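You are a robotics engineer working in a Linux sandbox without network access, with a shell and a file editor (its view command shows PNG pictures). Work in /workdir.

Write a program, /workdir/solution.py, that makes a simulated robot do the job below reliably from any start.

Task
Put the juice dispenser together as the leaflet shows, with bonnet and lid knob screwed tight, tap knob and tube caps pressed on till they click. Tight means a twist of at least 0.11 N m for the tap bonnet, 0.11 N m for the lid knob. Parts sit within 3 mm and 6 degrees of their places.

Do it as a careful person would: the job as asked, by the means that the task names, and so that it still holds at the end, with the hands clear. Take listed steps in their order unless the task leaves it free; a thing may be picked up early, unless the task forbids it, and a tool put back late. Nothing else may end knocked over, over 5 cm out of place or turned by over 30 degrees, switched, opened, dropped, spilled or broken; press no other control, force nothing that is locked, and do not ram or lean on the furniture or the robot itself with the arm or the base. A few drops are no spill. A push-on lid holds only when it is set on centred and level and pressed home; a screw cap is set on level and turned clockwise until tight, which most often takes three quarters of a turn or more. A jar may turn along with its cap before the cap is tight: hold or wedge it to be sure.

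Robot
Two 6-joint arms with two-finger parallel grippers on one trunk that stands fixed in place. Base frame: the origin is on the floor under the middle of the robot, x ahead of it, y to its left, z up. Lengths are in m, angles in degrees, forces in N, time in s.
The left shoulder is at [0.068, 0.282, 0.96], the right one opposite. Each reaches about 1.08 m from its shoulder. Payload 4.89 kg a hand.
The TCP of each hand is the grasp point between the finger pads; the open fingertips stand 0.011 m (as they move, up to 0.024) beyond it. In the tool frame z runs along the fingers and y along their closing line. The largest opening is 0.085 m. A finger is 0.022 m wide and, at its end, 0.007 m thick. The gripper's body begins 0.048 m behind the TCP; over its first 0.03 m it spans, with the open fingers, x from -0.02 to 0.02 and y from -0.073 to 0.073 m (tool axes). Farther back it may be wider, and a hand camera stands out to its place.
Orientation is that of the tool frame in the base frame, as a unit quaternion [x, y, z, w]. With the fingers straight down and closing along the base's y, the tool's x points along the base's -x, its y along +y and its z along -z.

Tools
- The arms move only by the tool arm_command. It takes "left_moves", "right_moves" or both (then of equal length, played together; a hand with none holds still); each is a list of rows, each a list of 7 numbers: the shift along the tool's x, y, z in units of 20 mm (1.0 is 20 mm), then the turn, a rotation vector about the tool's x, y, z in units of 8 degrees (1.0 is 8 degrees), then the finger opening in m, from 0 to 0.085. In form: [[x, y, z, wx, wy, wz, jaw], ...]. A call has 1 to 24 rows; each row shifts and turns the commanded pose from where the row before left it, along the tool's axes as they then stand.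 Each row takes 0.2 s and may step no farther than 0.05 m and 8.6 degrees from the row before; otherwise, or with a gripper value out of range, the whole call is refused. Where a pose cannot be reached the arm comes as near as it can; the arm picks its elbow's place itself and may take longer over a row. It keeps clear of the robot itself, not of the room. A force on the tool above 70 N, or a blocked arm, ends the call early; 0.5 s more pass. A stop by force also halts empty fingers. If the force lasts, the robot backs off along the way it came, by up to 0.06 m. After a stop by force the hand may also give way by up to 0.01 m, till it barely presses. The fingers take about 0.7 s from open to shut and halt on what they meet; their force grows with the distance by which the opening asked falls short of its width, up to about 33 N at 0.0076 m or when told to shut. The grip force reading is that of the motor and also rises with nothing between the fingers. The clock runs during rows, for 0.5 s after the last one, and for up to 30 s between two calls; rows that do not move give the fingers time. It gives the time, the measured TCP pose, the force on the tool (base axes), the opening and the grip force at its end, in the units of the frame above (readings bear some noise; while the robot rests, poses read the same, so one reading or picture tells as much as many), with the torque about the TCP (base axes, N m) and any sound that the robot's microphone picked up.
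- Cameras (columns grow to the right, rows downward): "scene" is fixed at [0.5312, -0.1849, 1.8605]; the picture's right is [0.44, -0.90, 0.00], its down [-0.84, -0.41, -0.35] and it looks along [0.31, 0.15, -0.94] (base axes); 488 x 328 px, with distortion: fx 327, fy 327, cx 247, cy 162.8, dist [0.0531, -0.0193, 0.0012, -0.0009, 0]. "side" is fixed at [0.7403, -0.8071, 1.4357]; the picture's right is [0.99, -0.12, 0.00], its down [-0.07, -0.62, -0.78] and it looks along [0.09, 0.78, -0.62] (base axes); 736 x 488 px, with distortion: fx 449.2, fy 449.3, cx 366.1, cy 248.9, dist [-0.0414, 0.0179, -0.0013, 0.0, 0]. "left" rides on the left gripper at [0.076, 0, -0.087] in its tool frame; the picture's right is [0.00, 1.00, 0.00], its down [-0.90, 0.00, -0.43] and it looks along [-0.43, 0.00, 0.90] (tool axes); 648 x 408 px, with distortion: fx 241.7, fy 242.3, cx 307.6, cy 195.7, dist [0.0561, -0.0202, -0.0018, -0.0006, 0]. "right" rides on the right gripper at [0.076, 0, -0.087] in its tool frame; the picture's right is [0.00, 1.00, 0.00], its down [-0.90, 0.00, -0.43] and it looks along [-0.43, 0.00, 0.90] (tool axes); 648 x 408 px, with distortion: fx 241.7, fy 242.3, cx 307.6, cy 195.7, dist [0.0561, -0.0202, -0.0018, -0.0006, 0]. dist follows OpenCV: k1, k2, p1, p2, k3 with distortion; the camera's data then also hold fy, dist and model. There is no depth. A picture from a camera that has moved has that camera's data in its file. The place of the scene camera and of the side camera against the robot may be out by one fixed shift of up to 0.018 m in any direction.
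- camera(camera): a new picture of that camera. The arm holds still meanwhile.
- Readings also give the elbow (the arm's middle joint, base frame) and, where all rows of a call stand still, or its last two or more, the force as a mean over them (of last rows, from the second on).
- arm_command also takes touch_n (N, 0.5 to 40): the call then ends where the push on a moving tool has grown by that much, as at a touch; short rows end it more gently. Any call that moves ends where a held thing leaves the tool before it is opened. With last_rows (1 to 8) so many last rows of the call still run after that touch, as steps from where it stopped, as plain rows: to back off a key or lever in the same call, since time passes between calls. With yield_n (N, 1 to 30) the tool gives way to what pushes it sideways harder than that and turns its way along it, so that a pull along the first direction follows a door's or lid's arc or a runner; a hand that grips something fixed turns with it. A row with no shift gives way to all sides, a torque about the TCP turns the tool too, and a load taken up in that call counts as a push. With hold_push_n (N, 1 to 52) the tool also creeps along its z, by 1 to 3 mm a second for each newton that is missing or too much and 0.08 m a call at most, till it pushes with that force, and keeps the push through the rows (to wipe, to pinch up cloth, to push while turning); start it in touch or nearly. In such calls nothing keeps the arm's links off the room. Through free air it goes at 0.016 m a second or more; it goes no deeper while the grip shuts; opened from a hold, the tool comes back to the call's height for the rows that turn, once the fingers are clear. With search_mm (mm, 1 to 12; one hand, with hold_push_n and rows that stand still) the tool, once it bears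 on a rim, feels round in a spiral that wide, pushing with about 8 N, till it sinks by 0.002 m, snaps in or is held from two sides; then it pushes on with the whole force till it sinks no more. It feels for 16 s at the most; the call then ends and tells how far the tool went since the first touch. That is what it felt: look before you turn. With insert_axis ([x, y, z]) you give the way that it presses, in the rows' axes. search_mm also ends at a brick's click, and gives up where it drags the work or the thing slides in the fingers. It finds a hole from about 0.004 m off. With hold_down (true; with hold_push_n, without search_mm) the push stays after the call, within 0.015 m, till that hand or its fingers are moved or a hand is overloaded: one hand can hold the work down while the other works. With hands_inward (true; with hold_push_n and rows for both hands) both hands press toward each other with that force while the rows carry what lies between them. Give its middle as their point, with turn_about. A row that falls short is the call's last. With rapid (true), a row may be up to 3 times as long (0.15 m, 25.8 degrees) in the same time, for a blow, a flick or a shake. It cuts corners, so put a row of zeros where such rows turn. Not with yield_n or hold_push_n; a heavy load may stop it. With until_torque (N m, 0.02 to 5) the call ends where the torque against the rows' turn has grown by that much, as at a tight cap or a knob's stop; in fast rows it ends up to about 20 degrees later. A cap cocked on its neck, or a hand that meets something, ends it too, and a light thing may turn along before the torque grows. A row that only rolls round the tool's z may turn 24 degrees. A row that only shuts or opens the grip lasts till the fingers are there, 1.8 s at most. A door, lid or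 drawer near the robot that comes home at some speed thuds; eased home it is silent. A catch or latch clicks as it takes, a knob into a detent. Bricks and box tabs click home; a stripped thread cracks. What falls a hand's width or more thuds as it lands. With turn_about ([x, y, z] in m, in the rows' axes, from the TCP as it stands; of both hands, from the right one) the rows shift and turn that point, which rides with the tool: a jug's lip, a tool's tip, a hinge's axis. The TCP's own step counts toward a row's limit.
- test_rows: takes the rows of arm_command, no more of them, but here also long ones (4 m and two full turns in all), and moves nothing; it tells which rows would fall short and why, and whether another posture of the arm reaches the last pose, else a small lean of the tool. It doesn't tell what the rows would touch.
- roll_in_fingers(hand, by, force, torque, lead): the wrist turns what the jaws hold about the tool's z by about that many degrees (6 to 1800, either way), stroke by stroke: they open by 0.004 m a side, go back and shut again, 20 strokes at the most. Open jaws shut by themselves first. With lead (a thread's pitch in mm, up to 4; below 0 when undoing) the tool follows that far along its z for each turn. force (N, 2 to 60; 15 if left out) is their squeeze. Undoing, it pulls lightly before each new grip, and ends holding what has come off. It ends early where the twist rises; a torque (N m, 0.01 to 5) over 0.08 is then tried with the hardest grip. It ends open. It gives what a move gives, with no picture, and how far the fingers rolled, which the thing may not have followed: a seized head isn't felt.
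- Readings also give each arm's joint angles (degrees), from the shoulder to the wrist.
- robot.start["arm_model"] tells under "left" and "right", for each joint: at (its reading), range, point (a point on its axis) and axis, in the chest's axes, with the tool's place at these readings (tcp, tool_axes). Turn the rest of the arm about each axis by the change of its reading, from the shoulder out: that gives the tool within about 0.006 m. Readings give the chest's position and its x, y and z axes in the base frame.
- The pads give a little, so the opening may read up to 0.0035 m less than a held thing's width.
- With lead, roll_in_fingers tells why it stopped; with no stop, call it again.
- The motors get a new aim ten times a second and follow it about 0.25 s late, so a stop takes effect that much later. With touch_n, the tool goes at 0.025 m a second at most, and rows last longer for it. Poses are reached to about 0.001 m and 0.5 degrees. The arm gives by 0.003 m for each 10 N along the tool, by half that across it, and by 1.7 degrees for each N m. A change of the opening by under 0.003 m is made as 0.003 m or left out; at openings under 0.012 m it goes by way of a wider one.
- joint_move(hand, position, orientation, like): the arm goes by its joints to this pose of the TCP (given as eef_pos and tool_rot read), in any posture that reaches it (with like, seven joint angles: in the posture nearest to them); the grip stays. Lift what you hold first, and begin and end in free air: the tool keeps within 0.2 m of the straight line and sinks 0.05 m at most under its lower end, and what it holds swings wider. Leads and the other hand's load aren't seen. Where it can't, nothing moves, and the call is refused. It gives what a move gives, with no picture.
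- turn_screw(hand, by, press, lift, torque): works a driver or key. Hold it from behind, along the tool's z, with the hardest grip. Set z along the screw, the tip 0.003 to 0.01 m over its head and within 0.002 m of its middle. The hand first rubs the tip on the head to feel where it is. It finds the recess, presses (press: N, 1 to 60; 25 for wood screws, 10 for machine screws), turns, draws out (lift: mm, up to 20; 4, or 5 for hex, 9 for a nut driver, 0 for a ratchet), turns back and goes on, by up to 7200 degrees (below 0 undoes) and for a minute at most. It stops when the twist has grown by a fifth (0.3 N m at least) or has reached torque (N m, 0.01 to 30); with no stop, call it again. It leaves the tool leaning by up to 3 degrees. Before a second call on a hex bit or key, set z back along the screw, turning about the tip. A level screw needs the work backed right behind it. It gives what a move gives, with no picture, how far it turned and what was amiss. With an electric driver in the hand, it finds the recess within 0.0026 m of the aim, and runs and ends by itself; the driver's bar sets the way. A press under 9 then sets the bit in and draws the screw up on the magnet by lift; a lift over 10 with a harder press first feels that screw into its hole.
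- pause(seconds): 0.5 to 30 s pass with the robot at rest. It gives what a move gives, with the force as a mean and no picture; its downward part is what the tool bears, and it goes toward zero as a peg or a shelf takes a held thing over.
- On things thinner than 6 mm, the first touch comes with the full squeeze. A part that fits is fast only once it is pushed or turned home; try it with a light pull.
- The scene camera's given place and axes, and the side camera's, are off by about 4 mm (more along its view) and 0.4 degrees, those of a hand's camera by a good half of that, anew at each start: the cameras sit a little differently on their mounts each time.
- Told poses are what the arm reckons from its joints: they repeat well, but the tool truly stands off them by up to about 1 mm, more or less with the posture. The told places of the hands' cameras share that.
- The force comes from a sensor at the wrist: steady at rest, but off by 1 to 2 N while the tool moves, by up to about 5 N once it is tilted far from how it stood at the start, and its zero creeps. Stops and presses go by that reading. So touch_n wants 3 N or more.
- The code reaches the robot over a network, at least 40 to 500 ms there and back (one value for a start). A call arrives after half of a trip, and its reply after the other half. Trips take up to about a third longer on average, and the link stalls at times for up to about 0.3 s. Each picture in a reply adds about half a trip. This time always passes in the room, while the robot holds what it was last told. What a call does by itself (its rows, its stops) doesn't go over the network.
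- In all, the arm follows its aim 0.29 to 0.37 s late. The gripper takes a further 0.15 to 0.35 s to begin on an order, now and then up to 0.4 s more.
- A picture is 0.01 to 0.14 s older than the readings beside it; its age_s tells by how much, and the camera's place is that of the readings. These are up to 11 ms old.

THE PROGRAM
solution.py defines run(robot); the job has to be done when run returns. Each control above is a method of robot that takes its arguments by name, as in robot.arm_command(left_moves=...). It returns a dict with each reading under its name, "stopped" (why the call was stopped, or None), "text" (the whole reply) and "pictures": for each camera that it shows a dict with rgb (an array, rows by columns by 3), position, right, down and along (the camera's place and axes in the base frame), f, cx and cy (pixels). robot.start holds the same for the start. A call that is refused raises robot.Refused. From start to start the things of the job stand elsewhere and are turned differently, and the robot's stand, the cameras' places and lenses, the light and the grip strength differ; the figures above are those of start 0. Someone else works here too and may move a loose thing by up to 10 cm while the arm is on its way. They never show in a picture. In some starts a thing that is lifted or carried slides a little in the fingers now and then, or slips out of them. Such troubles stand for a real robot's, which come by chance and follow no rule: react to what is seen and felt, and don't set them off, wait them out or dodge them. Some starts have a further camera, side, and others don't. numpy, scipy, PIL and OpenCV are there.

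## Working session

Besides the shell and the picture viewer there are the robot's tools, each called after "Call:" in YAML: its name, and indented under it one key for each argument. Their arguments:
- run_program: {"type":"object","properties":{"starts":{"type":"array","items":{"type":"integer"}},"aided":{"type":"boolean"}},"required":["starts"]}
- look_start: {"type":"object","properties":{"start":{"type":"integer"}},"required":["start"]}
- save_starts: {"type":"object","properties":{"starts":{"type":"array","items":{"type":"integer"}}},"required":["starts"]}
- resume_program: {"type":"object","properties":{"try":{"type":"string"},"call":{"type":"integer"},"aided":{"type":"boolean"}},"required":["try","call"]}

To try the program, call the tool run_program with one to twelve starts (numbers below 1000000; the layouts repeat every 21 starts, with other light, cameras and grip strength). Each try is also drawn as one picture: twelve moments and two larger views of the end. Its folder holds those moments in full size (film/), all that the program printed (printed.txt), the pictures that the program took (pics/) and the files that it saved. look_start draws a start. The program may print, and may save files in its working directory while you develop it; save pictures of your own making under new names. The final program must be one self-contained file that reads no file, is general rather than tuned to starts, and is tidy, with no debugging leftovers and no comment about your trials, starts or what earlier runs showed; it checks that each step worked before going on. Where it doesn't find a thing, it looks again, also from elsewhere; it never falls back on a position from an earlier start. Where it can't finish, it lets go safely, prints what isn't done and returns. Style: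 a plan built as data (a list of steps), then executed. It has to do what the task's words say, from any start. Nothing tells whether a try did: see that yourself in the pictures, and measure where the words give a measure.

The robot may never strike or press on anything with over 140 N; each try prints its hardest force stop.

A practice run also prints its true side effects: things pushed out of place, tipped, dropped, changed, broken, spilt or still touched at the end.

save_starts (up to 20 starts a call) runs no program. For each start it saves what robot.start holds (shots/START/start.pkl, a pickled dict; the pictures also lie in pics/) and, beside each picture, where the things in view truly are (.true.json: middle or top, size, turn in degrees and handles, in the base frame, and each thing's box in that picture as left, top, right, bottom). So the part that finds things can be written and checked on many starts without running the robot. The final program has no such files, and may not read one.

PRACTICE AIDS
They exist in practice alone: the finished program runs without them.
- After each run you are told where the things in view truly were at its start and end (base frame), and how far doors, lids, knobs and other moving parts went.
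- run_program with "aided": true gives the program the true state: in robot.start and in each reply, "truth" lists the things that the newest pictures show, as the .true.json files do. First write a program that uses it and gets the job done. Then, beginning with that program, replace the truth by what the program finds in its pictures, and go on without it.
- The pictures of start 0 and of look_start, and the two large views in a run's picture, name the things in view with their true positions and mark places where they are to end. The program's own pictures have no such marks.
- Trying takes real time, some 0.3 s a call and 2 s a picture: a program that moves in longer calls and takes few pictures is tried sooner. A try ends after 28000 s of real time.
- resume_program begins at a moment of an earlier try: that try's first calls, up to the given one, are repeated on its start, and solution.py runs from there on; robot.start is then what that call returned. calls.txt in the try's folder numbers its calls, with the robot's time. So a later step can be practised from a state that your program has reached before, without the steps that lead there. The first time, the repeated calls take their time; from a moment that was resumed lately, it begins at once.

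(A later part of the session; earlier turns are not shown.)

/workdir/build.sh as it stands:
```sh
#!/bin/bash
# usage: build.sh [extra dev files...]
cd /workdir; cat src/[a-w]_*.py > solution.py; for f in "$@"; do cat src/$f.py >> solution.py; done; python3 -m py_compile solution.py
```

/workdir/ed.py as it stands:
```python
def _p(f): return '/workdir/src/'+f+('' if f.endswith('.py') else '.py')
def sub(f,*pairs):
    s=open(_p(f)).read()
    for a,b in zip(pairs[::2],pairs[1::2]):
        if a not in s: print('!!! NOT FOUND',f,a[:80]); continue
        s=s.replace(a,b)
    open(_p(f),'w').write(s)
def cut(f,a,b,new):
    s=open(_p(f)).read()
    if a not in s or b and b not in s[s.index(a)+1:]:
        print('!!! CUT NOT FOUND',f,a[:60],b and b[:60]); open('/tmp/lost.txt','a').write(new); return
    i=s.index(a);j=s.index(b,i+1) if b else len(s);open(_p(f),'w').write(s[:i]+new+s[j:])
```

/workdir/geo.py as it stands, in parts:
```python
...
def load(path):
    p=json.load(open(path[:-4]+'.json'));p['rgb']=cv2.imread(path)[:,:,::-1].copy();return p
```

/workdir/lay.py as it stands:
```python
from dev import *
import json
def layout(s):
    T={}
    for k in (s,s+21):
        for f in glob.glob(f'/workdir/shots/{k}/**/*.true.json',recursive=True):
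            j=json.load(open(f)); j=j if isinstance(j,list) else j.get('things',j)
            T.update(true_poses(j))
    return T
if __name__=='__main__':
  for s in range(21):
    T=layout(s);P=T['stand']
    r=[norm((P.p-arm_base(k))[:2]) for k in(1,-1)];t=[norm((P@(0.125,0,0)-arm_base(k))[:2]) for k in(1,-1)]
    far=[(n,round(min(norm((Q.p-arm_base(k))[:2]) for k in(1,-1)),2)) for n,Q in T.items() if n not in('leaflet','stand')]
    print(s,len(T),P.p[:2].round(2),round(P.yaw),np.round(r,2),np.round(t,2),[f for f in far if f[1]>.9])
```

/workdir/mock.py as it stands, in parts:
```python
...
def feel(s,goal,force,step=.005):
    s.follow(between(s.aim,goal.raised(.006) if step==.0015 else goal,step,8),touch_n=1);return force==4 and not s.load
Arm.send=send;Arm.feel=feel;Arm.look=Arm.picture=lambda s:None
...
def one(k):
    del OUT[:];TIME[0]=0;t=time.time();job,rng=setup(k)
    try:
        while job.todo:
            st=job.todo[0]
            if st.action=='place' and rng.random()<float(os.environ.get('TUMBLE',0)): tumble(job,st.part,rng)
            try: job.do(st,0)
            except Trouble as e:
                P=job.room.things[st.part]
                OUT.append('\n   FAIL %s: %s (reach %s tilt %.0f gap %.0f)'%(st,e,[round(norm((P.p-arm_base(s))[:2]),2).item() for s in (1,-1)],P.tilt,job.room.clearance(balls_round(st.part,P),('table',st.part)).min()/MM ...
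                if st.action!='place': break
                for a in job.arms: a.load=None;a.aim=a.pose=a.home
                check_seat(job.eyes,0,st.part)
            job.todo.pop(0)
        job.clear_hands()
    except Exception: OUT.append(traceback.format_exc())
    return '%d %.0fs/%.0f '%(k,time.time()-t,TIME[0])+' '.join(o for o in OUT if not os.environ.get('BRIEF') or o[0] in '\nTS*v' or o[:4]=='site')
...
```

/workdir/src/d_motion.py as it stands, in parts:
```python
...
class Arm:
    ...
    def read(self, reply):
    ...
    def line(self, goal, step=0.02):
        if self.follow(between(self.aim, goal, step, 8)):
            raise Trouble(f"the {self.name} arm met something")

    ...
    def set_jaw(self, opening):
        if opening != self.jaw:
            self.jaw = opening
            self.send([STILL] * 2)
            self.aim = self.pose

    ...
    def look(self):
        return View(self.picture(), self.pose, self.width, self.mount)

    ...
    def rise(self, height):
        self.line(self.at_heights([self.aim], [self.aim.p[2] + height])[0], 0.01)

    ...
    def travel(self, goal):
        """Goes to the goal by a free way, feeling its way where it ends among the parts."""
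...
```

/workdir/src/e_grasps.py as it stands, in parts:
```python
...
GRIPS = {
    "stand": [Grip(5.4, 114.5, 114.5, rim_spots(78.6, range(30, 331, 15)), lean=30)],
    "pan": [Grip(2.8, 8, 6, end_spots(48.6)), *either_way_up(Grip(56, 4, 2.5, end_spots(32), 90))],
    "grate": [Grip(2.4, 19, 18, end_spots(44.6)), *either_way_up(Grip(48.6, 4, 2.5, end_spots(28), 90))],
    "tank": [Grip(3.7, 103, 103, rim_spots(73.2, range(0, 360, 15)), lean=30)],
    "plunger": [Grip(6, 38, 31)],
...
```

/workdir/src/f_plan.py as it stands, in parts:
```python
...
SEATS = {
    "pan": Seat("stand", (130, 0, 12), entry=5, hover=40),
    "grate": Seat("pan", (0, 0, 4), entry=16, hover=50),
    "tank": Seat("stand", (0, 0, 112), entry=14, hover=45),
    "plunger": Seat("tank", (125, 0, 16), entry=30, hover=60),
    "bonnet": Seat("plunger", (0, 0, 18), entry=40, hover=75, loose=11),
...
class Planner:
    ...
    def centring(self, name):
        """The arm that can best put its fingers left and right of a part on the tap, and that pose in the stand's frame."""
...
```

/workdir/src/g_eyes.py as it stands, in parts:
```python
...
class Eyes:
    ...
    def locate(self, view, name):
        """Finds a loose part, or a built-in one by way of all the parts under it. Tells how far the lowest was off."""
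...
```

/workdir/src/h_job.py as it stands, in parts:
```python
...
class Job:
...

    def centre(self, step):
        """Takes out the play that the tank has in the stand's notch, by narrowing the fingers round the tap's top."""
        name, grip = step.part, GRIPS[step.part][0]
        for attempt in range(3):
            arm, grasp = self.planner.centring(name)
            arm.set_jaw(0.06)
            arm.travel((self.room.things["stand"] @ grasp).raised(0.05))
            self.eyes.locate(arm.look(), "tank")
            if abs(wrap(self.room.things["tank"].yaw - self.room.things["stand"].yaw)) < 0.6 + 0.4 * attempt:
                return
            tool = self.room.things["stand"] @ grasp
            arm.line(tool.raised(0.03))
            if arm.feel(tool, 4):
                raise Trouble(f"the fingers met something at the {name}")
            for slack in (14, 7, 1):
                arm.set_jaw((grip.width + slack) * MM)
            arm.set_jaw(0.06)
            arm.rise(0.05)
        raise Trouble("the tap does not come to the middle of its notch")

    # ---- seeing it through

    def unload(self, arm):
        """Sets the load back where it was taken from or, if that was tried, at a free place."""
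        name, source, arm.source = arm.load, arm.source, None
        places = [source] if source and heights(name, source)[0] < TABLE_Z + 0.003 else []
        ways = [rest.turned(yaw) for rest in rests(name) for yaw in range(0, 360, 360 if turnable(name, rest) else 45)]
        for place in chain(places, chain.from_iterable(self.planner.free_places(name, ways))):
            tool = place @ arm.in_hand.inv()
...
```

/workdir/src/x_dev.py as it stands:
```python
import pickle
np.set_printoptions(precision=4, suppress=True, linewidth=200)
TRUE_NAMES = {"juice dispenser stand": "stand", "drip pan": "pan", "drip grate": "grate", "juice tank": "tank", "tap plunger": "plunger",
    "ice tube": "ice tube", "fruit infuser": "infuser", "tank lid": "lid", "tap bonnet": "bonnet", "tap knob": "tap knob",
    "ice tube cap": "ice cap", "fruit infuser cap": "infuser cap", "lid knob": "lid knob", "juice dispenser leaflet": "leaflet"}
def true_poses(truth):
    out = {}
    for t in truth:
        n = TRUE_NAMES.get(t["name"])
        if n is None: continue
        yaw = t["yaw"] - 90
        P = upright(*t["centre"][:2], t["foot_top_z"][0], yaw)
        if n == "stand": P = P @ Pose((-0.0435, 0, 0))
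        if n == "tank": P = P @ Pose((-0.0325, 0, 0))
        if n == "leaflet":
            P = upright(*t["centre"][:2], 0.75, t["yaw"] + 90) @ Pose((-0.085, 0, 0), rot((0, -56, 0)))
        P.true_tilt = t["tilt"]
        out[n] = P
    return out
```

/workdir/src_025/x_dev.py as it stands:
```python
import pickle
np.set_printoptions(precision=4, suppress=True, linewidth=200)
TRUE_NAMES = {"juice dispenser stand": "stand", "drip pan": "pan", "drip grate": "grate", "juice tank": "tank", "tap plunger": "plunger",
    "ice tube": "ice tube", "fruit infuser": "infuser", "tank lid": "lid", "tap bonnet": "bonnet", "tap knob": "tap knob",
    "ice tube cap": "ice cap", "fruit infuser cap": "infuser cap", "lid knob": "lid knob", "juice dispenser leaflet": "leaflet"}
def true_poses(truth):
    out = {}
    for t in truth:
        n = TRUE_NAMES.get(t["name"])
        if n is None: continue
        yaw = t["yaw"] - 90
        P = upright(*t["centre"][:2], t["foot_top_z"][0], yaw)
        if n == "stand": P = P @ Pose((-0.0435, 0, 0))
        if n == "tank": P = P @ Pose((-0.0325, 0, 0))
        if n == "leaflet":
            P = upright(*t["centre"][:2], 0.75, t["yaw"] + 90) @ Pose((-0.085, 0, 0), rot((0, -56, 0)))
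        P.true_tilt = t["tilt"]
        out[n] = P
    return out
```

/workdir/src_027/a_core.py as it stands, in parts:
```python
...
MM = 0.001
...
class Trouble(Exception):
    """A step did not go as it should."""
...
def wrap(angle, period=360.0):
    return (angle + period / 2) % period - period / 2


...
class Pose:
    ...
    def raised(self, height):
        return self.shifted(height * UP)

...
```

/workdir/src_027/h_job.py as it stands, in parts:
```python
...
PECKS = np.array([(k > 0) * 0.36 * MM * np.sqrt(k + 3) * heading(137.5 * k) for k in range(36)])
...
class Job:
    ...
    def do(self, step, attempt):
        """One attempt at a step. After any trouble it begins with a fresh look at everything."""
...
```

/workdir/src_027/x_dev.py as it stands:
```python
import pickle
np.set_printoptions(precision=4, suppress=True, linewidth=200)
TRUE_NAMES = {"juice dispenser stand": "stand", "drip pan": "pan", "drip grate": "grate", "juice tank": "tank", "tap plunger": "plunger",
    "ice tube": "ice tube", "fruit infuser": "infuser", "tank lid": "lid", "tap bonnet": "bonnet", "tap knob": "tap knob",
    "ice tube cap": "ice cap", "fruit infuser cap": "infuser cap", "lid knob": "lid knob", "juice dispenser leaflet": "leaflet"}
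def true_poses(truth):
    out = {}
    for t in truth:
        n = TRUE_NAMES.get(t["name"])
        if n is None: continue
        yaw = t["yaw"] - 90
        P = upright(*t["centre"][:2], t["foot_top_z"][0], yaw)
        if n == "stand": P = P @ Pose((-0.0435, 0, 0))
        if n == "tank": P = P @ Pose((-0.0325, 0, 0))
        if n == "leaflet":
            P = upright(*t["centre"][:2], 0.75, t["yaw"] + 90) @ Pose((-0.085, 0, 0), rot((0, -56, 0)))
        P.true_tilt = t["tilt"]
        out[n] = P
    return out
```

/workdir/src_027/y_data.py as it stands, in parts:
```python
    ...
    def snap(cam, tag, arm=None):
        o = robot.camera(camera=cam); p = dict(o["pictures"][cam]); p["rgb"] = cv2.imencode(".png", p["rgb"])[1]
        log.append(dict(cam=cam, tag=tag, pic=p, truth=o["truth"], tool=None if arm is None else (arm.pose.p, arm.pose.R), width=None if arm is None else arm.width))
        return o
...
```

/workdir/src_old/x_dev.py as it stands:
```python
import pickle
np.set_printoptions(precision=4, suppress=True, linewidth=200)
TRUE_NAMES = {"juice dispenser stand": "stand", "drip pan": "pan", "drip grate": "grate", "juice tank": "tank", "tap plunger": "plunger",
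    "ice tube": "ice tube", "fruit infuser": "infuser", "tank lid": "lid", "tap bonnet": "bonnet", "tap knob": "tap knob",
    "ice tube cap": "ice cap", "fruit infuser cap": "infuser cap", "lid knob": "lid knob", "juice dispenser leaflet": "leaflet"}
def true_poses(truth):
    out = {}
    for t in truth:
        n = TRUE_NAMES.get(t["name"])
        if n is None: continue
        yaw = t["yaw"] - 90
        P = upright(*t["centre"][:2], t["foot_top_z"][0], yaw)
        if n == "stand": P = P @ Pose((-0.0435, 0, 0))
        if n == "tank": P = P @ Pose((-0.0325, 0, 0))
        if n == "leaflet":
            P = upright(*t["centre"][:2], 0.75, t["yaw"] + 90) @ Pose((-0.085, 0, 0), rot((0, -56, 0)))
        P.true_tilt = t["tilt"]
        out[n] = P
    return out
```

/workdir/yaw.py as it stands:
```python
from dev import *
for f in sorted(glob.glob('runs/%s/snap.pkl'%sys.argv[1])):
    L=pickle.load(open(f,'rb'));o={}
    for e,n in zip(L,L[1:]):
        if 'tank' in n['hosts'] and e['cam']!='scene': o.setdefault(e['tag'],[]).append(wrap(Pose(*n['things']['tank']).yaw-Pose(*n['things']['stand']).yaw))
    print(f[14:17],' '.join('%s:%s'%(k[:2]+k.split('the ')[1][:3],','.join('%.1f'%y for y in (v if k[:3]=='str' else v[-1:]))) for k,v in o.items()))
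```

```bash
cd /workdir && export OMP_NUM_THREADS=1 && python3 - <<'E'
from ed import *
cut('h_job','    def centre','    # ---- seeing','''    def centre(self, step):
        """Takes out the play that the tank has in the stand's notch, by narrowing the fingers round the tap's top."""
        name, grip, things = step.part, GRIPS[step.part][0], self.room.things
        for allowed in (0.7, 1.0, 1.4):
            if abs(wrap(things["tank"].yaw - things["stand"].yaw)) < allowed:
                return
            arm, grasp = self.planner.centring(name)
            arm.set_jaw(0.06)
            arm.travel((things["stand"] @ grasp).raised(0.05))
            self.eyes.locate(arm.look(), "tank")
            arm.line((things["stand"] @ grasp).raised(0.03))
            if arm.feel(things["stand"] @ grasp, 4):
                raise Trouble(f"the fingers met something at the {name}")
            for opening in (grip.width + 14, grip.width + 7, grip.width + 1, 60):
                arm.set_jaw(opening * MM)
            arm.rise(0.05)
            self.eyes.locate(arm.look(), "tank")
        raise Trouble("the tap does not come to the middle of its notch")

''')
s=open('mock.py').read()
s=s.replace("return force==4 and not s.load","return force==4 and not s.load and not s.jaw")
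s=s.replace("            try: job.do(st,0)","            try: job.planner.centring(st.part) if st.action=='centre' else job.do(st,0)")
open('mock.py','w').write(s)
E
BRIEF=1 timeout 570 python3 mock.py "range(42)" | cut -c1-200
```

```text
0 60s/762 site[-0.08  0.17]['tank', 'bonnet', 'tap knob'] *tank:L0/0 *bnet:R0/0 *tnob:R0/0 *llid:R10/0 *lnob:R7/0
1 18s/651 site[-0.02  0.02][] *icap:L15/10 *icap:L12/0
2 22s/691 site[-0.06 -0.05]['pan'] *ppan:R0/0 *llid:R6/0 *lnob:R6/0
3 24s/652 site[-0.04 -0.02][] *llid:R11/0 *lnob:R6/0
4 39s/801 site[-0.19  0.15]['pan', 'tank', 'bonnet'] *ppan:R0/0 *tank:L0/0 *bnet:R0/0 *ppan:R12/0 *gate:R12/0 *bnet:R12/0
5 22s/682 site[-0.03 -0.02]['plunger'] *pger:L0/0 *llid:R7/0 *lnob:R6/0
6 38s/774 site[-0.04 -0.03]['pan', 'lid'] *ppan:R0/0 *llid:R0/0 *pger:L18/40 *iube:R24/40 *iser:L13/0 *icap:L12/0
7 31s/714 site[-0.07  0.  ]['tap knob'] *tnob:R0/0 *iube:L14/0 *iser:L18/20 *icap:L12/0
8 23s/720 site[-0.08 -0.11]['pan', 'plunger', 'lid'] *ppan:R0/0 *pger:L0/0 *llid:L5/20 *lnob:R9/10
9 35s/860 site[-0.07 -0.05]['pan', 'grate', 'lid'] *ppan:R0/0 *gate:R0/0 *llid:R0/0 *tnob:L20/40 *iube:L19/20 *iser:L13/0 *icap:L16/0 *icap:L13/0
10 24s/675 site[-0.08 -0.04]['pan'] *ppan:R1/0 *iube:L14/0 *iser:L18/20
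11 25s/653 site[-0.05  0.01]['tap knob'] *tnob:R0/0 *pger:L16/30
12 17s/614 site[-0.1  -0.01]['ice cap'] *icap:R0/0
13 24s/728 site[-0.08  0.07]['infuser', 'tap knob'] *iser:L0/0 *tnob:R0/0 *pger:R8/0 *tnob:R9/0
14 27s/738 site[-0.07  0.11]['tank', 'bonnet', 'tap knob'] *tank:L0/0 *bnet:R0/0 *tnob:L0/0 *bnet:R15/0
15 52s/842 site[-0.05  0.13]['infuser', 'ice cap', 'infuser cap'] *iser:L3/10 *icap:L0/0 *icap:R0/0 *iube:L26/50 *icap:R16/0 *llid:R6/0 *lnob:R6/0
16 18s/721 site[-0.1   0.06]['ice cap'] *icap:L0/0 *tank:L13/20 *iube:L16/10 *icap:L12/0
17 20s/703 *pger:L18/30 *iser:L16/10 *icap:L16/0 *icap:L12/0
18 29s/699 site[-0.06 -0.04]['pan'] *ppan:R1/0 *iube:L23/40 *icap:L12/0
19 24s/728 site[-0.05 -0.02]['lid knob'] *lnob:R0/0 *iser:L13/0 *icap:L12/0 *icap:L12/0
20 20s/766 site[-0.09 -0.01]['plunger', 'bonnet'] *pger:L0/0 *bnet:R0/0 *tank:L8/0 *iube:L14/0 *iser:L13/0 *icap:L12/0
21 9s/4 
   FAIL position the stand: there is no place where both arms can work on the stand (reach [0.99, 0.95] tilt 0 gap 47)
22 16s/653 site[-0.03  0.03][] *icap:L20/30 *icap:L12/0
23 17s/720 site[-0.06 -0.06]['pan', 'lid'] *ppan:R0/0 *llid:R3/10 *llid:R9/10 *lnob:R6/0
24 17s/612 site[-0.04 -0.01][] *llid:R10/0
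25 35s/827 site[-0.18  0.12]['pan', 'tank', 'ice tube', 'bonnet'] *ppan:R0/0 *tank:L0/0 *iube:L0/0 *bnet:R0/0 *ppan:R12/0 *gate:R13/0 *bnet:R11/0
26 13s/631 *llid:R6/0 *lnob:R6/0
27 32s/802 site[-0.05 -0.03]['lid'] *llid:R0/0 *tank:L8/0 *pger:L18/40 *iube:R27/50 *iser:L13/0 *icap:L16/0
28 24s/738 site[-0.11 -0.02]['pan', 'tap knob'] *ppan:R0/0 *tnob:R0/0 *iube:L17/10 *iser:L18/20 *icap:L12/0
29 17s/684 site[-0.06 -0.07]['plunger', 'lid'] *pger:L0/0 *llid:R3/10 *lnob:R6/0
30 9s/59 site[-0.07 -0.08]['pan', 'lid', 'tap knob'] *ppan:R0/0 *llid:R0/0 
   FAIL position the stand: no hand can get at the tap knob (reach [0.92, 0.9] tilt 0 gap 47)
31 25s/683 site[-0.13  0.01]['ice cap'] *icap:R0/0 *iube:L13/0 *iser:L21/30
32 24s/627 site[-0.02  0.02][] *pger:L16/30
33 27s/655 site[-0.1   0.01]['ice cap'] *icap:L0/0 *lnob:R14/30
34 27s/659 site[-0.08  0.  ]['pan', 'tap knob'] *ppan:R0/0 *tnob:L0/0
35 34s/721 site[-0.07  0.  ]['tank', 'bonnet', 'tap knob'] *tank:L0/0 *bnet:L0/0 *tnob:R0/0 *tnob:R11/0
36 38s/712 site[ 0.   -0.07]['pan', 'plunger'] *ppan:L3/10 *pger:R0/0 *tank:L7/0 *iube:L22/30
37 15s/35 site[-0.05 -0.03]['tap knob', 'tank'] *tnob:L0/0 
   FAIL position the stand: no hand can get at the tank (reach [0.98, 0.86] tilt 0 gap 35)
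38 24s/728 site[-0.01  0.05][] *pger:L18/40 *iser:L13/0 *icap:L12/0 *icap:L12/0
39 35s/827 site[-0.03 -0.07]['pan', 'lid'] *ppan:R0/0 *llid:R0/0 *tank:L7/0 *iube:L23/40 *iser:L18/20 *icap:L12/0 *icap:L12/0
40 19s/759 site[-0.06 -0.01]['lid knob'] *lnob:R0/0 *tank:L7/0 *iser:L13/0 *icap:L12/0 *lnob:L6/0
41 18s/4 
   FAIL position the stand: there is no place where both arms can work on the stand (reach [0.99, 0.93] tilt 0 gap 50)
```

```bash
cd /workdir && export OMP_NUM_THREADS=1 && ./build.sh x_dev z_log y_ring && WHY=1 timeout 570 python3 mock.py "[21,41]" | cut -c1-1200; cat lay.py | head -40
```

```text
21 9s/4 no-holds(infuser@[ 0.87 -0.09]) no-holds(ice tube@[0.85 0.09]) no-holds(ice tube@[0.86 0.06]) no-holds(infuser@[ 0.87 -0.12]) no-holds(ice tube@[0.85 0.12]) no-holds(ice tube@[0.88 0.09]) 
   FAIL position the stand: there is no place where both arms can work on the stand (reach [0.99, 0.95] tilt 0 gap 47)
41 20s/4 no-holds(infuser@[ 0.84 -0.1 ]) no-holds(infuser@[ 0.84 -0.07]) no-holds(infuser@[ 0.87 -0.1 ]) no-pressing(press the ice cap@[ 0.84 -0.13]) no-holds(infuser@[ 0.87 -0.07]) no-holds(infuser@[ 0.85 -0.04]) no-pressing(press the ice cap@[0.85 0.09]) no-pressing(press the ice cap@[0.85 0.06]) no-pressing(press the ice cap@[ 0.84 -0.16]) no-holds(infuser@[0.85 0.03]) no-holds(ice tube@[0.88 0.09]) no-pressing(press the ice cap@[0.86 0.12]) 
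   FAIL position the stand: there is no place where both arms can work on the stand (reach [0.99, 0.93] tilt 0 gap 50)
from dev import *
import json
def layout(s):
    T={}
    for k in (s,s+21):
        for f in glob.glob(f'/workdir/shots/{k}/**/*.true.json',recursive=True):
            j=json.load(open(f)); j=j if isinstance(j,list) else j.get('things',j)
            T.update(true_poses(j))
    return T
if __name__=='__main__':
  for s in range(21):
    T=layout(s);P=T['stand']
    r=[norm((P.p-arm_base(k))[:2]) for k in(1,-1)];t=[norm((P@(0.125,0,0)-arm_base(k))[:2]) for k in(1,-1)]
    far=[(n,round(min(norm((Q.p-arm_base(k))[:2]) for k in(1,-1)),2)) for n,Q in T.items() if n not in('leaflet','stand')]
    print(s,len(T),P.p[:2].round(2),round(P.yaw),np.round(r,2),np.round(t,2),[f for f in far if f[1]>.9])
```

Call:
run_program:
  starts: [107,108,117]
  aided: true

```text
start 107: the program ran to its end; ended at 2034 s after 963 calls; force stops 0; side effects: none; picture: runs/028_start107/film.png
truly, at the start (base frame, m): juice dispenser stand middle [0.773, 0.222, 0.803], turned -74.0 degrees; drip pan middle [0.671, 0.021, 0.75], turned 99.0 degrees; drip grate middle [0.787, -0.194, 0.756], turned -78.0 degrees; juice tank middle [0.79, 0.459, 0.807], turned -79.0 degrees; tap plunger middle [0.721, 0.34, 0.769], turned -38.0 degrees; ice tube middle [0.892, 0.61, 0.796], turned -1.0 degrees; fruit infuser middle [0.707, 0.632, 0.796], turned -134.0 degrees; tank lid middle [0.836, 0.014, 0.759], turned -61.0 degrees; tap bonnet middle [0.604, 0.668, 0.748], turned -150.0 degrees; tap knob middle [0.611, 0.366, 0.753], turned -92.0 degrees; ice tube cap middle [0.607, 0.576, 0.747], turned -110.0 degrees; fruit infuser cap middle [0.876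, 0.705, 0.747], turned 110.0 degrees; lid knob middle [0.9, -0.178, 0.754], turned -180.0 degrees
truly, at the end (base frame, m): juice dispenser stand middle [0.713, 0.171, 0.803], turned -72.0 degrees; drip pan middle [0.631, 0.144, 0.762], turned 109.0 degrees; drip grate middle [0.631, 0.144, 0.771], turned -71.0 degrees; juice tank middle [0.724, 0.174, 0.919], turned -73.0 degrees; tap plunger middle [0.635, 0.147, 0.897], turned -35.0 degrees; ice tube middle [0.745, 0.217, 0.912], turned -99.0 degrees; fruit infuser middle [0.766, 0.149, 0.912], turned 127.0 degrees; tank lid middle [0.756, 0.184, 0.998], turned -52.0 degrees; tap bonnet middle [0.635, 0.147, 0.894], turned 156.0 degrees; tap knob middle [0.635, 0.147, 0.929], turned -116.0 degrees; ice tube cap middle [0.745, 0.217, 0.967], turned 152.0 degrees; fruit infuser cap middle [0.766, 0.149, 0.967], turned 10.0 degrees; lid knob middle [0.756, 0.184, 1.02], turned -156.0 degrees
Trying to centre the tap knob: the tap does not come to the middle of its notch
The dispenser is put together.

start 108: the program ran to its end; ended at 2070 s after 1286 calls; force stops 0; side effects: none; picture: runs/028_start108/film.png
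truly, at the start (base frame, m): juice dispenser stand middle [0.795, 0.14, 0.803], turned -73.0 degrees; drip pan middle [0.909, -0.278, 0.75], turned 129.0 degrees; drip grate middle [0.698, -0.102, 0.756], turned 109.0 degrees; juice tank middle [0.805, 0.352, 0.807], turned -80.0 degrees; tap plunger middle [0.622, 0.389, 0.769], turned -119.0 degrees; ice tube middle [0.723, 0.662, 0.796], turned 56.0 degrees; fruit infuser middle [1.011, 0.412, 0.796], turned 33.0 degrees; tank lid middle [0.868, -0.081, 0.759], turned -117.0 degrees; tap bonnet middle [0.588, 0.441, 0.748], turned 86.0 degrees; tap knob middle [0.673, 0.479, 0.753], turned 53.0 degrees; ice tube cap middle [0.821, 0.582, 0.747], turned 131.0 degrees; fruit infuser cap middle [0.564, 0.609, 0.747], turned 144.0 degrees; lid knob middle [0.766, -0.252, 0.754], turned -93.0 degrees
truly, at the end (base frame, m): juice dispenser stand middle [0.756, 0.118, 0.803], turned -72.0 degrees; drip pan middle [0.673, 0.092, 0.762], turned 108.0 degrees; drip grate middle [0.673, 0.093, 0.771], turned 108.0 degrees; juice tank middle [0.767, 0.121, 0.919], turned -74.0 degrees; tap plunger middle [0.679, 0.097, 0.897], turned -142.0 degrees; ice tube middle [0.789, 0.164, 0.912], turned -42.0 degrees; fruit infuser middle [0.809, 0.096, 0.912], turned -51.0 degrees; tank lid middle [0.799, 0.13, 0.998], turned -168.0 degrees; tap bonnet middle [0.678, 0.096, 0.894], turned 52.0 degrees; tap knob middle [0.679, 0.097, 0.929], turned 15.0 degrees; ice tube cap middle [0.789, 0.164, 0.967], turned -147.0 degrees; fruit infuser cap middle [0.809, 0.096, 0.967], turned 30.0 degrees; lid knob middle [0.799, 0.13, 1.02], turned -68.0 degrees
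Trying to place the ice cap: the ice cap is not where it was
Trying to place the ice cap: the ice cap does not enter its seat
Trying to place the infuser cap: the infuser cap does not enter its seat
The dispenser is put together.

start 117: the program ran to its end; ended at 1638 s after 854 calls; force stops 0; side effects: none; picture: runs/028_start117/film.png
truly, at the start (base frame, m): juice dispenser stand middle [0.86, 0.119, 0.803], turned -77.0 degrees; drip pan middle [0.883, -0.337, 0.75], turned -81.0 degrees; drip grate middle [0.743, -0.291, 0.756], turned 7.0 degrees; juice tank middle [0.862, 0.322, 0.807], turned -79.0 degrees; tap plunger middle [0.663, 0.335, 0.769], turned 179.0 degrees; ice tube middle [0.993, 0.435, 0.796], turned -12.0 degrees; fruit infuser middle [0.882, 0.464, 0.796], turned -3.0 degrees; tank lid middle [0.75, -0.115, 0.759], turned 101.0 degrees; tap bonnet middle [0.723, 0.5, 0.748], turned -108.0 degrees; tap knob middle [0.587, 0.389, 0.753], turned 71.0 degrees; ice tube cap middle [0.658, 0.147, 0.747], turned -50.0 degrees; fruit infuser cap middle [0.623, 0.482, 0.747], turned -152.0 degrees; lid knob middle [1.011, -0.255, 0.754], turned -97.0 degrees
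truly, at the end (base frame, m): juice dispenser stand middle [0.761, 0.115, 0.803], turned -79.0 degrees; drip pan middle [0.676, 0.099, 0.762], turned -79.0 degrees; drip grate middle [0.677, 0.099, 0.771], turned 101.0 degrees; juice tank middle [0.771, 0.117, 0.919], turned -80.0 degrees; tap plunger middle [0.68, 0.102, 0.897], turned 149.0 degrees; ice tube middle [0.798, 0.157, 0.912], turned 76.0 degrees; fruit infuser middle [0.81, 0.087, 0.912], turned -94.0 degrees; tank lid middle [0.804, 0.123, 0.998], turned 58.0 degrees; tap bonnet middle [0.68, 0.102, 0.894], turned -155.0 degrees; tap knob middle [0.68, 0.102, 0.929], turned 39.0 degrees; ice tube cap middle [0.798, 0.157, 0.967], turned -112.0 degrees; fruit infuser cap middle [0.81, 0.087, 0.967], turned 103.0 degrees; lid knob middle [0.804, 0.123, 1.02], turned -65.0 degrees
The dispenser is put together.
```

```bash
cd /workdir && python3 yaw.py "028_*"; grep -h RING runs/028_start117/log.txt | cut -d']' -f2- | sed 's/RING //' | awk 'NR%2' | head -30; for s in 107 108 117; do echo; grep -h RING runs/028_start$s/log.txt | sed -E 's/.*RING ([a-z ]+) ([0-9]+) (in|.* r ([0-9.]+) dir (.*))/\1 \4\/\5/' | awk '{k=$1" "(NF>2?$2:""); if(k!=p)printf "\n%s: ",k; p=k; printf "%s ",$NF}'; done
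```

```text
107 pltan:0.2 plplu:0.1 plbon:0.1 scbon:-0.5 pltap:-0.7 prtap:-0.6 plice:-1.7 plinf:-2.0 plice:-2.1 price:-2.3 plinf:-2.2 prinf:-2.3 pllid:-2.2 pllid:-2.2 sclid:-2.3 cetap:-1.4
108 pltan:0.2 plplu:-0.2 plbon:-0.2 scbon:-0.5 pltap:-0.6 prtap:-0.7 plice:-0.9 plinf:-0.9 plice:-1.1 price:-1.2 plinf:-1.3 prinf:-1.2 pllid:-1.3 pllid:-1.3 sclid:-1.5 cetap:-1.3
117 pltan:0.0 plplu:0.2 plbon:0.3 scbon:-1.0 pltap:-1.1 prtap:-0.9 plice:-0.5 plinf:-0.5 plice:-0.7 price:-0.7 plinf:-0.6 prinf:-0.7 pllid:-1.0 pllid:-1.0 sclid:-1.0 cetap:-1.2
 plunger 0 f1 0.9 [-0.2  0.1  3.1] [0.03 0.01 0.  ] r 7.8 dir 88
 plunger 120 in
 plunger 240 f1 0.3 [ 0.3 -0.2  0.3] [0.04 0.03 0.01] r 239.1 dir -107
 bonnet 0 in
 bonnet 120 in
 bonnet 240 in
 tap knob 0 f1 0.7 [0.3 0.4 2.6] [-0.03  0.08 -0.01] r 38.7 dir -155
 tap knob 120 f1 1.0 [-0.2  0.2  2.3] [-0.05 -0.04 -0.01] r 30.9 dir -171
 tap knob 240 f1 1.0 [-0.1 -0.4  2.8] [ 0.1  -0.04 -0.01] r 43.4 dir -170
 ice tube 0 in
 ice tube 120 in
 ice tube 240 f1 1.5 [ 0.1 -0.2  3.9] [-0.01 -0.01  0.  ] r 1.0 dir 82
 infuser 0 f1 0.4 [ 0.9 -0.2  2.6] [ 0.04 -0.12  0.01] r 28.6 dir 73
 infuser 120 f1 0.6 [ 1.  -0.6  3.1] [-0.04  0.01 -0.01] r 41.0 dir 43
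 infuser 240 in
 ice cap 0 f1 0.8 [0.  0.1 2.9] [-0.01  0.04 -0.01] r 14.7 dir -159
 ice cap 120 f1 0.9 [ 0.  -0.3  2.9] [ 0.02 -0.03  0.01] r 13.5 dir -81
 ice cap 240 f1 0.4 [0.3 0.4 2.5] [0.01 0.01 0.04] r 6.8 dir -54
 infuser cap 0 f1 0.7 [-0.2 -0.1  2.8] [0.02 0.   0.01] r 8.1 dir 77
 infuser cap 120 f1 0.6 [ 0.2 -0.3  2.3] [ 0.05 -0.05  0.  ] r 31.7 dir -68
 infuser cap 240 f1 1.5 [ 0.  -0.2  3. ] [ 0.04 -0.06  0.01] r 24.9 dir 157
 lid knob 0 f1 0.8 [0.3 0.2 2.7] [ 0.04 -0.02  0.01] r 9.8 dir 104
 lid knob 120 f1 0.7 [0.4 0.1 2.4] [ 0.03 -0.01  0.  ] r 11.1 dir 12
 lid knob 240 f1 0.8 [0.5 0.4 3.1] [-0.01  0.   -0.02] r 15.5 dir -18


plunger : / / / 19.2/130 63.5/-126 14.7/-118 
bonnet : / / / / / / 
tap knob: 5.6/-126 18.5/-162 3.4/48 11.2/74 3.1/-97 16.1/-123 
ice tube: / / / / / / 
infuser : / 21.0/-60 / 25.9/81 28.1/82 397.4/-14 
ice cap: 36.3/169 22.8/42 29.0/86 30.7/-103 16.3/-60 16.7/156 
infuser cap: 26.3/114 13.6/26 21.3/-173 39.2/-64 17.8/155 31.0/-139 
lid knob: 18.3/-14 11.9/-159 11.1/-41 5.3/105 29.0/9 13.5/91 

plunger : / 79.9/89 / 34.4/27 / / 
bonnet : / / / / / / 
tap knob: 47.8/-151 43.0/83 35.0/90 31.8/-90 24.3/-21 32.0/-57 
ice tube: / / / / / / 
infuser : 56.9/68 / / / 97.0/62 30.1/-76 
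ice cap: 15.2/118 34.2/-93 8.8/128 35.8/2 103.8/-124 27.6/-95 
infuser cap: 26.6/-112 16.7/-167 22.3/139 30.4/4 14.3/-169 / 
lid knob: 20.6/-63 28.3/90 30.0/-176 29.4/-35 12.4/159 36.1/167 

plunger : 7.8/88 / / / 239.1/-107 15.6/-97 
bonnet : / / / / / / 
tap knob: 38.7/-155 25.8/137 30.9/-171 19.7/134 43.4/-170 43.1/-136 
ice tube: / 45.0/-14 / 28.7/106 1.0/82 18.8/16 
infuser : 28.6/73 28.2/61 41.0/43 16.2/54 / 16.9/105 
ice cap: 14.7/-159 14.3/139 13.5/-81 31.7/-117 6.8/-54 31.8/-147 
infuser cap: 8.1/77 22.9/-164 31.7/-68 32.9/-85 24.9/157 34.5/153 
lid knob: 9.8/104 12.0/44 11.1/12 9.5/-66 15.5/-18 37.6/-76 
```

```bash
cd /workdir && grep -E "PECKS (ice|infuser) cap|load (ice|infuser) cap|spot (ice tube|infuser) 0|DONE place the (ice|inf)" runs/028_start108/log.txt | cut -c1-130 | tail -42
```

```text
[390 p52 631]     spot ice tube 0.77 moved 0.4 err [ 0.5 -0.9 -0. ] tilt 0.0/0
[437 p56 695]     spot ice tube 0.86 moved 0.5 err [-0.6 -0.9 -0.2] tilt 0.7/0
[437 p56 695] DONE place the ice tube true off [-0.2 -0.3  0. ] yaw 0 tilt 0
[442 p57 707]     spot infuser 0.88 moved 0.1 err [-0.3 -0.  -0. ] tilt 0.0/0
[491 p61 774]     spot infuser 0.81 moved 0.6 err [-0.3 -1.4  0.1] tilt 0.8/0
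[491 p61 774] DONE place the infuser true off [-0.  -0.7  0. ] yaw 0 tilt 0
[549 p77 888]     load ice cap 0.80 slide 0.0 turn 0.1 err [-0.  -0.6 -0.5] tilt 0.1/0
[553 p79 895]     load ice cap 0.81 slide 0.1 turn 0.1 err [-0.6 -0.  -0.1] tilt 0.3/0
[553 p79 895]     spot ice tube 0.88 moved 0.1 err [-0.6 -0.5 -0. ] tilt 0.2/0
[624 p79 981]   PECKS ice cap False 12 2.8! 3.0! 3.0! 3.1! 3.1! 3.0! 3.1! 3.1! 2.9! 3.1! 3.1! 2.8!
[626 p80 982]     load ice cap 0.79 slide -0.2 turn 0.1 err [-0.7  0.4 -0.6] tilt 0.1/0
[626 p80 982]     spot ice tube 0.89 moved 0.1 err [-0.7 -0.6 -0. ] tilt 0.2/0
[665 p80 1029]   PECKS ice cap False 12 3.1! 3.1! 3.1! 3.1! 3.0! 2.9! 3.0! 3.0! 3.2! 3.2! 2.8! 3.0!
[667 p81 1030]     load ice cap 0.85 slide 0.1 turn 0.1 err [-0.8 -0.7 -0.1] tilt 0.1/0
[667 p81 1030]     spot ice tube 0.89 moved 0.0 err [-0.8 -0.6 -0. ] tilt 0.2/0
[706 p81 1078]   PECKS ice cap False 12 2.9! 2.9! 3.1! 3.0! 3.0! 2.8! 2.9! 3.0! 3.0! 2.7! 2.7! 2.8!
[780 p100 1257]     load ice cap 0.76 slide 0.0 turn 0.0 err [-0.2 -0.6  0.1] tilt 0.1/0
[784 p102 1264]     load ice cap 0.73 slide 0.1 turn 0.0 err [-0.6 -0.5 -0.4] tilt 0.1/0
[784 p102 1264]     spot ice tube 0.82 moved 0.2 err [-0.3  0.1 -0. ] tilt 0.1/0
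[795 p102 1279]   PECKS ice cap True 3 2.8! 3.0! 0.3 2.6!
[799 p103 1283] DONE place the ice cap true off [0. 0. 1.] yaw 0 tilt 0
[825 p107 1325]     load infuser cap 0.76 slide 0.1 turn 0.1 err [-0.3 -1.   0.3] tilt 0.2/0
[830 p109 1333]     load infuser cap 0.66 slide -1.4 turn 12.0 err [ 0.  -1.5 -2.3] tilt 11.5/1
[830 p109 1333]     spot infuser 0.83 moved 0.0 err [-0.  -0.7 -0. ] tilt 0.2/0
[900 p109 1414]   PECKS infuser cap False 12 4.1! 4.3! 3.9! 4.4! 4.3! 4.3! 4.3! 4.1! 4.1! 4.4! 3.8! 4.1!
[902 p110 1415]     load infuser cap 0.76 slide -2.1 turn 12.0 err [-0.2 -0.2 -0.3] tilt 12.1/12
[902 p110 1415]     spot infuser 0.79 moved 0.1 err [-0.3 -0.4 -0. ] tilt 0.3/0
[941 p110 1464]   PECKS infuser cap False 12 2.6! 2.8! 2.7! 2.7! 2.7! 2.6! 2.6! 2.5! 2.6! 2.9! 2.7! 2.6!
[943 p111 1465]     load infuser cap 0.83 slide -0.3 turn 0.0 err [-0.6 -0.1 -0.2] tilt 0.3/1
[943 p111 1465]     spot infuser 0.83 moved 0.1 err [ 0.1 -0.8 -0. ] tilt 0.3/0
[982 p111 1513]   PECKS infuser cap False 12 3.1! 2.7! 3.0! 3.1! 3.0! 3.0! 2.9! 3.0! 2.7! 3.0! 3.1! 3.1!
[1040 p126 1624]     load infuser cap 0.80 slide 0.0 turn 0.1 err [-0.7 -0.3  0.6] tilt 0.3/0
[1045 p128 1633]     load infuser cap 0.83 slide 0.2 turn 0.0 err [-0.9 -0.2 -0.2] tilt 0.2/0
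[1045 p128 1633]     spot infuser 0.83 moved 0.2 err [ 0.1 -0.6 -0. ] tilt 0.4/0
[1050 p128 1641]   PECKS infuser cap True 1 0.4 3.5!
[1054 p129 1645] DONE place the infuser cap true off [0. 0. 1.] yaw 0 tilt 0
```

```bash
cd /workdir && export OMP_NUM_THREADS=1 && cat > t17.py <<'E'
from dev import *
import collections
D=collections.defaultdict(list)
for run in sorted(glob.glob('runs/02[78]_*')):
    L=[None]+pickle.load(open(run+'/snap.pkl','rb'));acc=0;first=None
    for l in open(run+'/log.txt'):
        m=re.search(r' p(\d+) .*PECKS ([a-z ]+) (True|False) (\d+)',l)
        if m:
            acc+=int(m[4]);first=first or int(m[1]);n=m[2]
            if m[3]=='True' or acc>=36:
                T=true_poses(L[int(m[1])]['truth']);D[n].append((round(T[n].yaw-T[SEATS[n].host].yaw),acc));acc=0;first=None
for n in ('ice cap','infuser cap','infuser','ice tube'):
    a,c=np.array(D[n]).T;y=np.log(c)-np.log(c).mean()
    print(n,[(N,round(abs((y*np.exp(1j*np.radians(a*N))).sum())/abs(y).sum(),2).item()) for N in (8,10,12,14,16,18,20,24,28,32)])
    for N in (12,16): print('  ',N,sorted((round(float(x%(360/N))),int(k)) for x,k in zip(a,c)))
E
python3 t17.py; grep -A14 "DONE screw the lid knob" runs/028_start108/log.txt | cut -c1-130
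```

```text
ice cap [(8, 0.29), (10, 0.33), (12, 0.42), (14, 0.05), (16, 0.35), (18, 0.21), (20, 0.14), (24, 0.37), (28, 0.38), (32, 0.33)]
   12 [(1, 1), (5, 2), (7, 1), (8, 1), (10, 1), (11, 1), (11, 4), (12, 4), (13, 8), (15, 3), (17, 1), (18, 36), (22, 1), (25, 1), (26, 1)]
   16 [(1, 1), (2, 1), (4, 4), (5, 2), (7, 1), (8, 3), (10, 1), (10, 36), (11, 1), (12, 4), (13, 8), (14, 1), (16, 1), (18, 1), (18, 1)]
infuser cap [(8, 0.29), (10, 0.2), (12, 0.35), (14, 0.19), (16, 0.05), (18, 0.24), (20, 0.48), (24, 0.28), (28, 0.11), (32, 0.4)]
   12 [(1, 1), (3, 1), (4, 1), (4, 1), (7, 1), (10, 8), (12, 2), (12, 36), (13, 3), (15, 1), (15, 2), (16, 4), (16, 36), (17, 1), (21, 1), (22, 12), (22, 36), (24, 1)]
   16 [(1, 36), (3, 1), (8, 1), (8, 1), (10, 8), (12, 1), (12, 36), (13, 3), (14, 1), (14, 1), (14, 12), (14, 36), (15, 2), (16, 1), (16, 4), (17, 1), (19, 1), (20, 2)]
infuser [(8, 0.16), (10, 0.18), (12, 0.56), (14, 0.46), (16, 0.29), (18, 0.1), (20, 0.24), (24, 0.45), (28, 0.21), (32, 0.38)]
   12 [(3, 1), (3, 1), (5, 1), (6, 2), (9, 1), (14, 1), (15, 3), (16, 7), (17, 25), (19, 7), (20, 3), (21, 1), (22, 1), (25, 1), (27, 1)]
   16 [(2, 1), (2, 1), (3, 1), (6, 1), (8, 3), (10, 25), (12, 1), (14, 1), (14, 2), (16, 7), (18, 1), (19, 7), (20, 1), (20, 3), (21, 1)]
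ice tube [(8, 0.42), (10, 0.41), (12, 0.4), (14, 0.02), (16, 0.42), (18, 0.37), (20, 0.55), (24, 0.27), (28, 0.43), (32, 0.35)]
   12 [(1, 1), (3, 1), (3, 1), (4, 1), (4, 1), (5, 1), (6, 1), (7, 1), (7, 1), (7, 4), (14, 2), (19, 1), (26, 1), (29, 1)]
   16 [(4, 1), (5, 1), (6, 1), (6, 1), (10, 1), (10, 1), (11, 1), (12, 1), (14, 1), (14, 2), (16, 1), (19, 1), (22, 1), (22, 4)]
[1257 p150 2021] DONE screw the lid knob true off [ 0.  0. -0.] yaw 0 tilt 0
[1263 p151 2034]     spot stand 0.63 moved 0.7 err [ 0.5 -0.6 -0. ] yaw -0.9 tilt 0.0/0
[1263 p151 2034]     spot tank 0.64 moved 0.2 err [-0.2  0.2  0.4] yaw -0.2 tilt 0.0/0
[1272 p152 2047]     spot stand 0.62 moved 0.3 err [ 0.2 -0.8 -0. ] yaw -0.9 tilt 0.0/0
[1272 p152 2047]     spot tank 0.63 moved 0.1 err [-0.4  0.   0.4] yaw -0.2 tilt 0.0/0
[1276 p153 2054]     spot stand 0.62 moved 0.1 err [ 0.3 -0.7 -0. ] yaw -0.9 tilt 0.0/0
[1276 p153 2054]     spot tank 0.64 moved 0.2 err [-0.4  0.1  0.4] yaw -0.3 tilt 0.0/0
[1285 p154 2066]     spot stand 0.64 moved 0.2 err [ 0.2 -0.8 -0. ] yaw -0.9 tilt 0.0/0
[1285 p154 2066]     spot tank 0.65 moved 0.1 err [-0.5 -0.   0.4] yaw -0.2 tilt 0.0/0
[1285 p154 2066] DONE centre the tap knob true off [0. 0. 0.] yaw 0 tilt 0
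[1286 p154 2070] END pan true off [ 0.5 -0.9  0. ] yaw 0 tilt 0
[1286 p154 2070] END grate true off [0.3 1.  0. ] yaw 0 tilt 0
[1286 p154 2070] END tank true off [-0.4  1.7 -0. ] yaw -2 tilt 0
[1286 p154 2070] END plunger true off [-1.3 -1.2  0. ] yaw 0 tilt 0
[1286 p154 2070] END bonnet true off [-0.2  1.4  0. ] yaw 0 tilt 0
```

View /workdir/start0/pics/000_side.png

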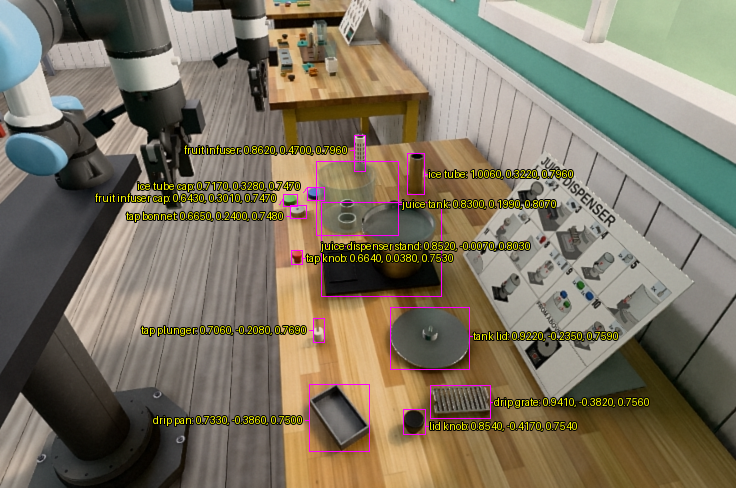

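```bash
cd /workdir && ls runs/028_start108 runs/028_start108/film | head -40 | tr '\n' ' '; python3 -c "
import json,glob
f=glob.glob('shots/0/**/*side*.true.json',recursive=True)[0];j=json.load(open(f));print(str(j)[:900])"
```

```text
runs/028_start108: calls.txt film film.png log.txt pics printed.txt snap.pkl solution.py  runs/028_start108/film: 00_0s.png 01_85s.png 02_192s.png 03_353s.png 04_574s.png 05_716s.png 06_986s.png 07_1257s.png 08_1470s.png 09_1625s.png 10_1826s.png 11_2070s.png {'time_s': 0.0, 'things': [{'name': 'juice dispenser stand', 'centre': [0.852, -0.007, 0.803], 'size': [0.17, 0.257, 0.126], 'yaw': -89.0, 'tilt': 0, 'foot_top_z': [0.74, 0.866], 'box': [321, 202, 441, 296]}, {'name': 'drip pan', 'centre': [0.733, -0.386, 0.75], 'size': [0.1, 0.056, 0.02], 'yaw': 119.0, 'tilt': 0, 'foot_top_z': [0.74, 0.76], 'box': [309, 384, 369, 451]}, {'name': 'drip grate', 'centre': [0.941, -0.382, 0.756], 'size': [0.093, 0.049, 0.031], 'yaw': -4.0, 'tilt': 0, 'foot_top_z': [0.74, 0.771], 'box': [430, 385, 490, 418]}, {'name': 'juice tank', 'centre': [0.83, 0.199, 0.807], 'size': [0.15, 0.215, 0.135], 'yaw': 85.0, 'tilt': 0, 'foot_top_z': [0.74, 0.875], 'box': [316, 161, 398, 235]}, {'name': 'tap plunger', 'centre': [0.706, -0.208, 0.769], 'size': [0.02, 0.02, 0.058], 'yaw': 74.0, 'tilt': 0, 'foot_top_z': [0.74, 0.798], 'box': [313, 318, 324, 342]}, {'name': 'ice tub
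```

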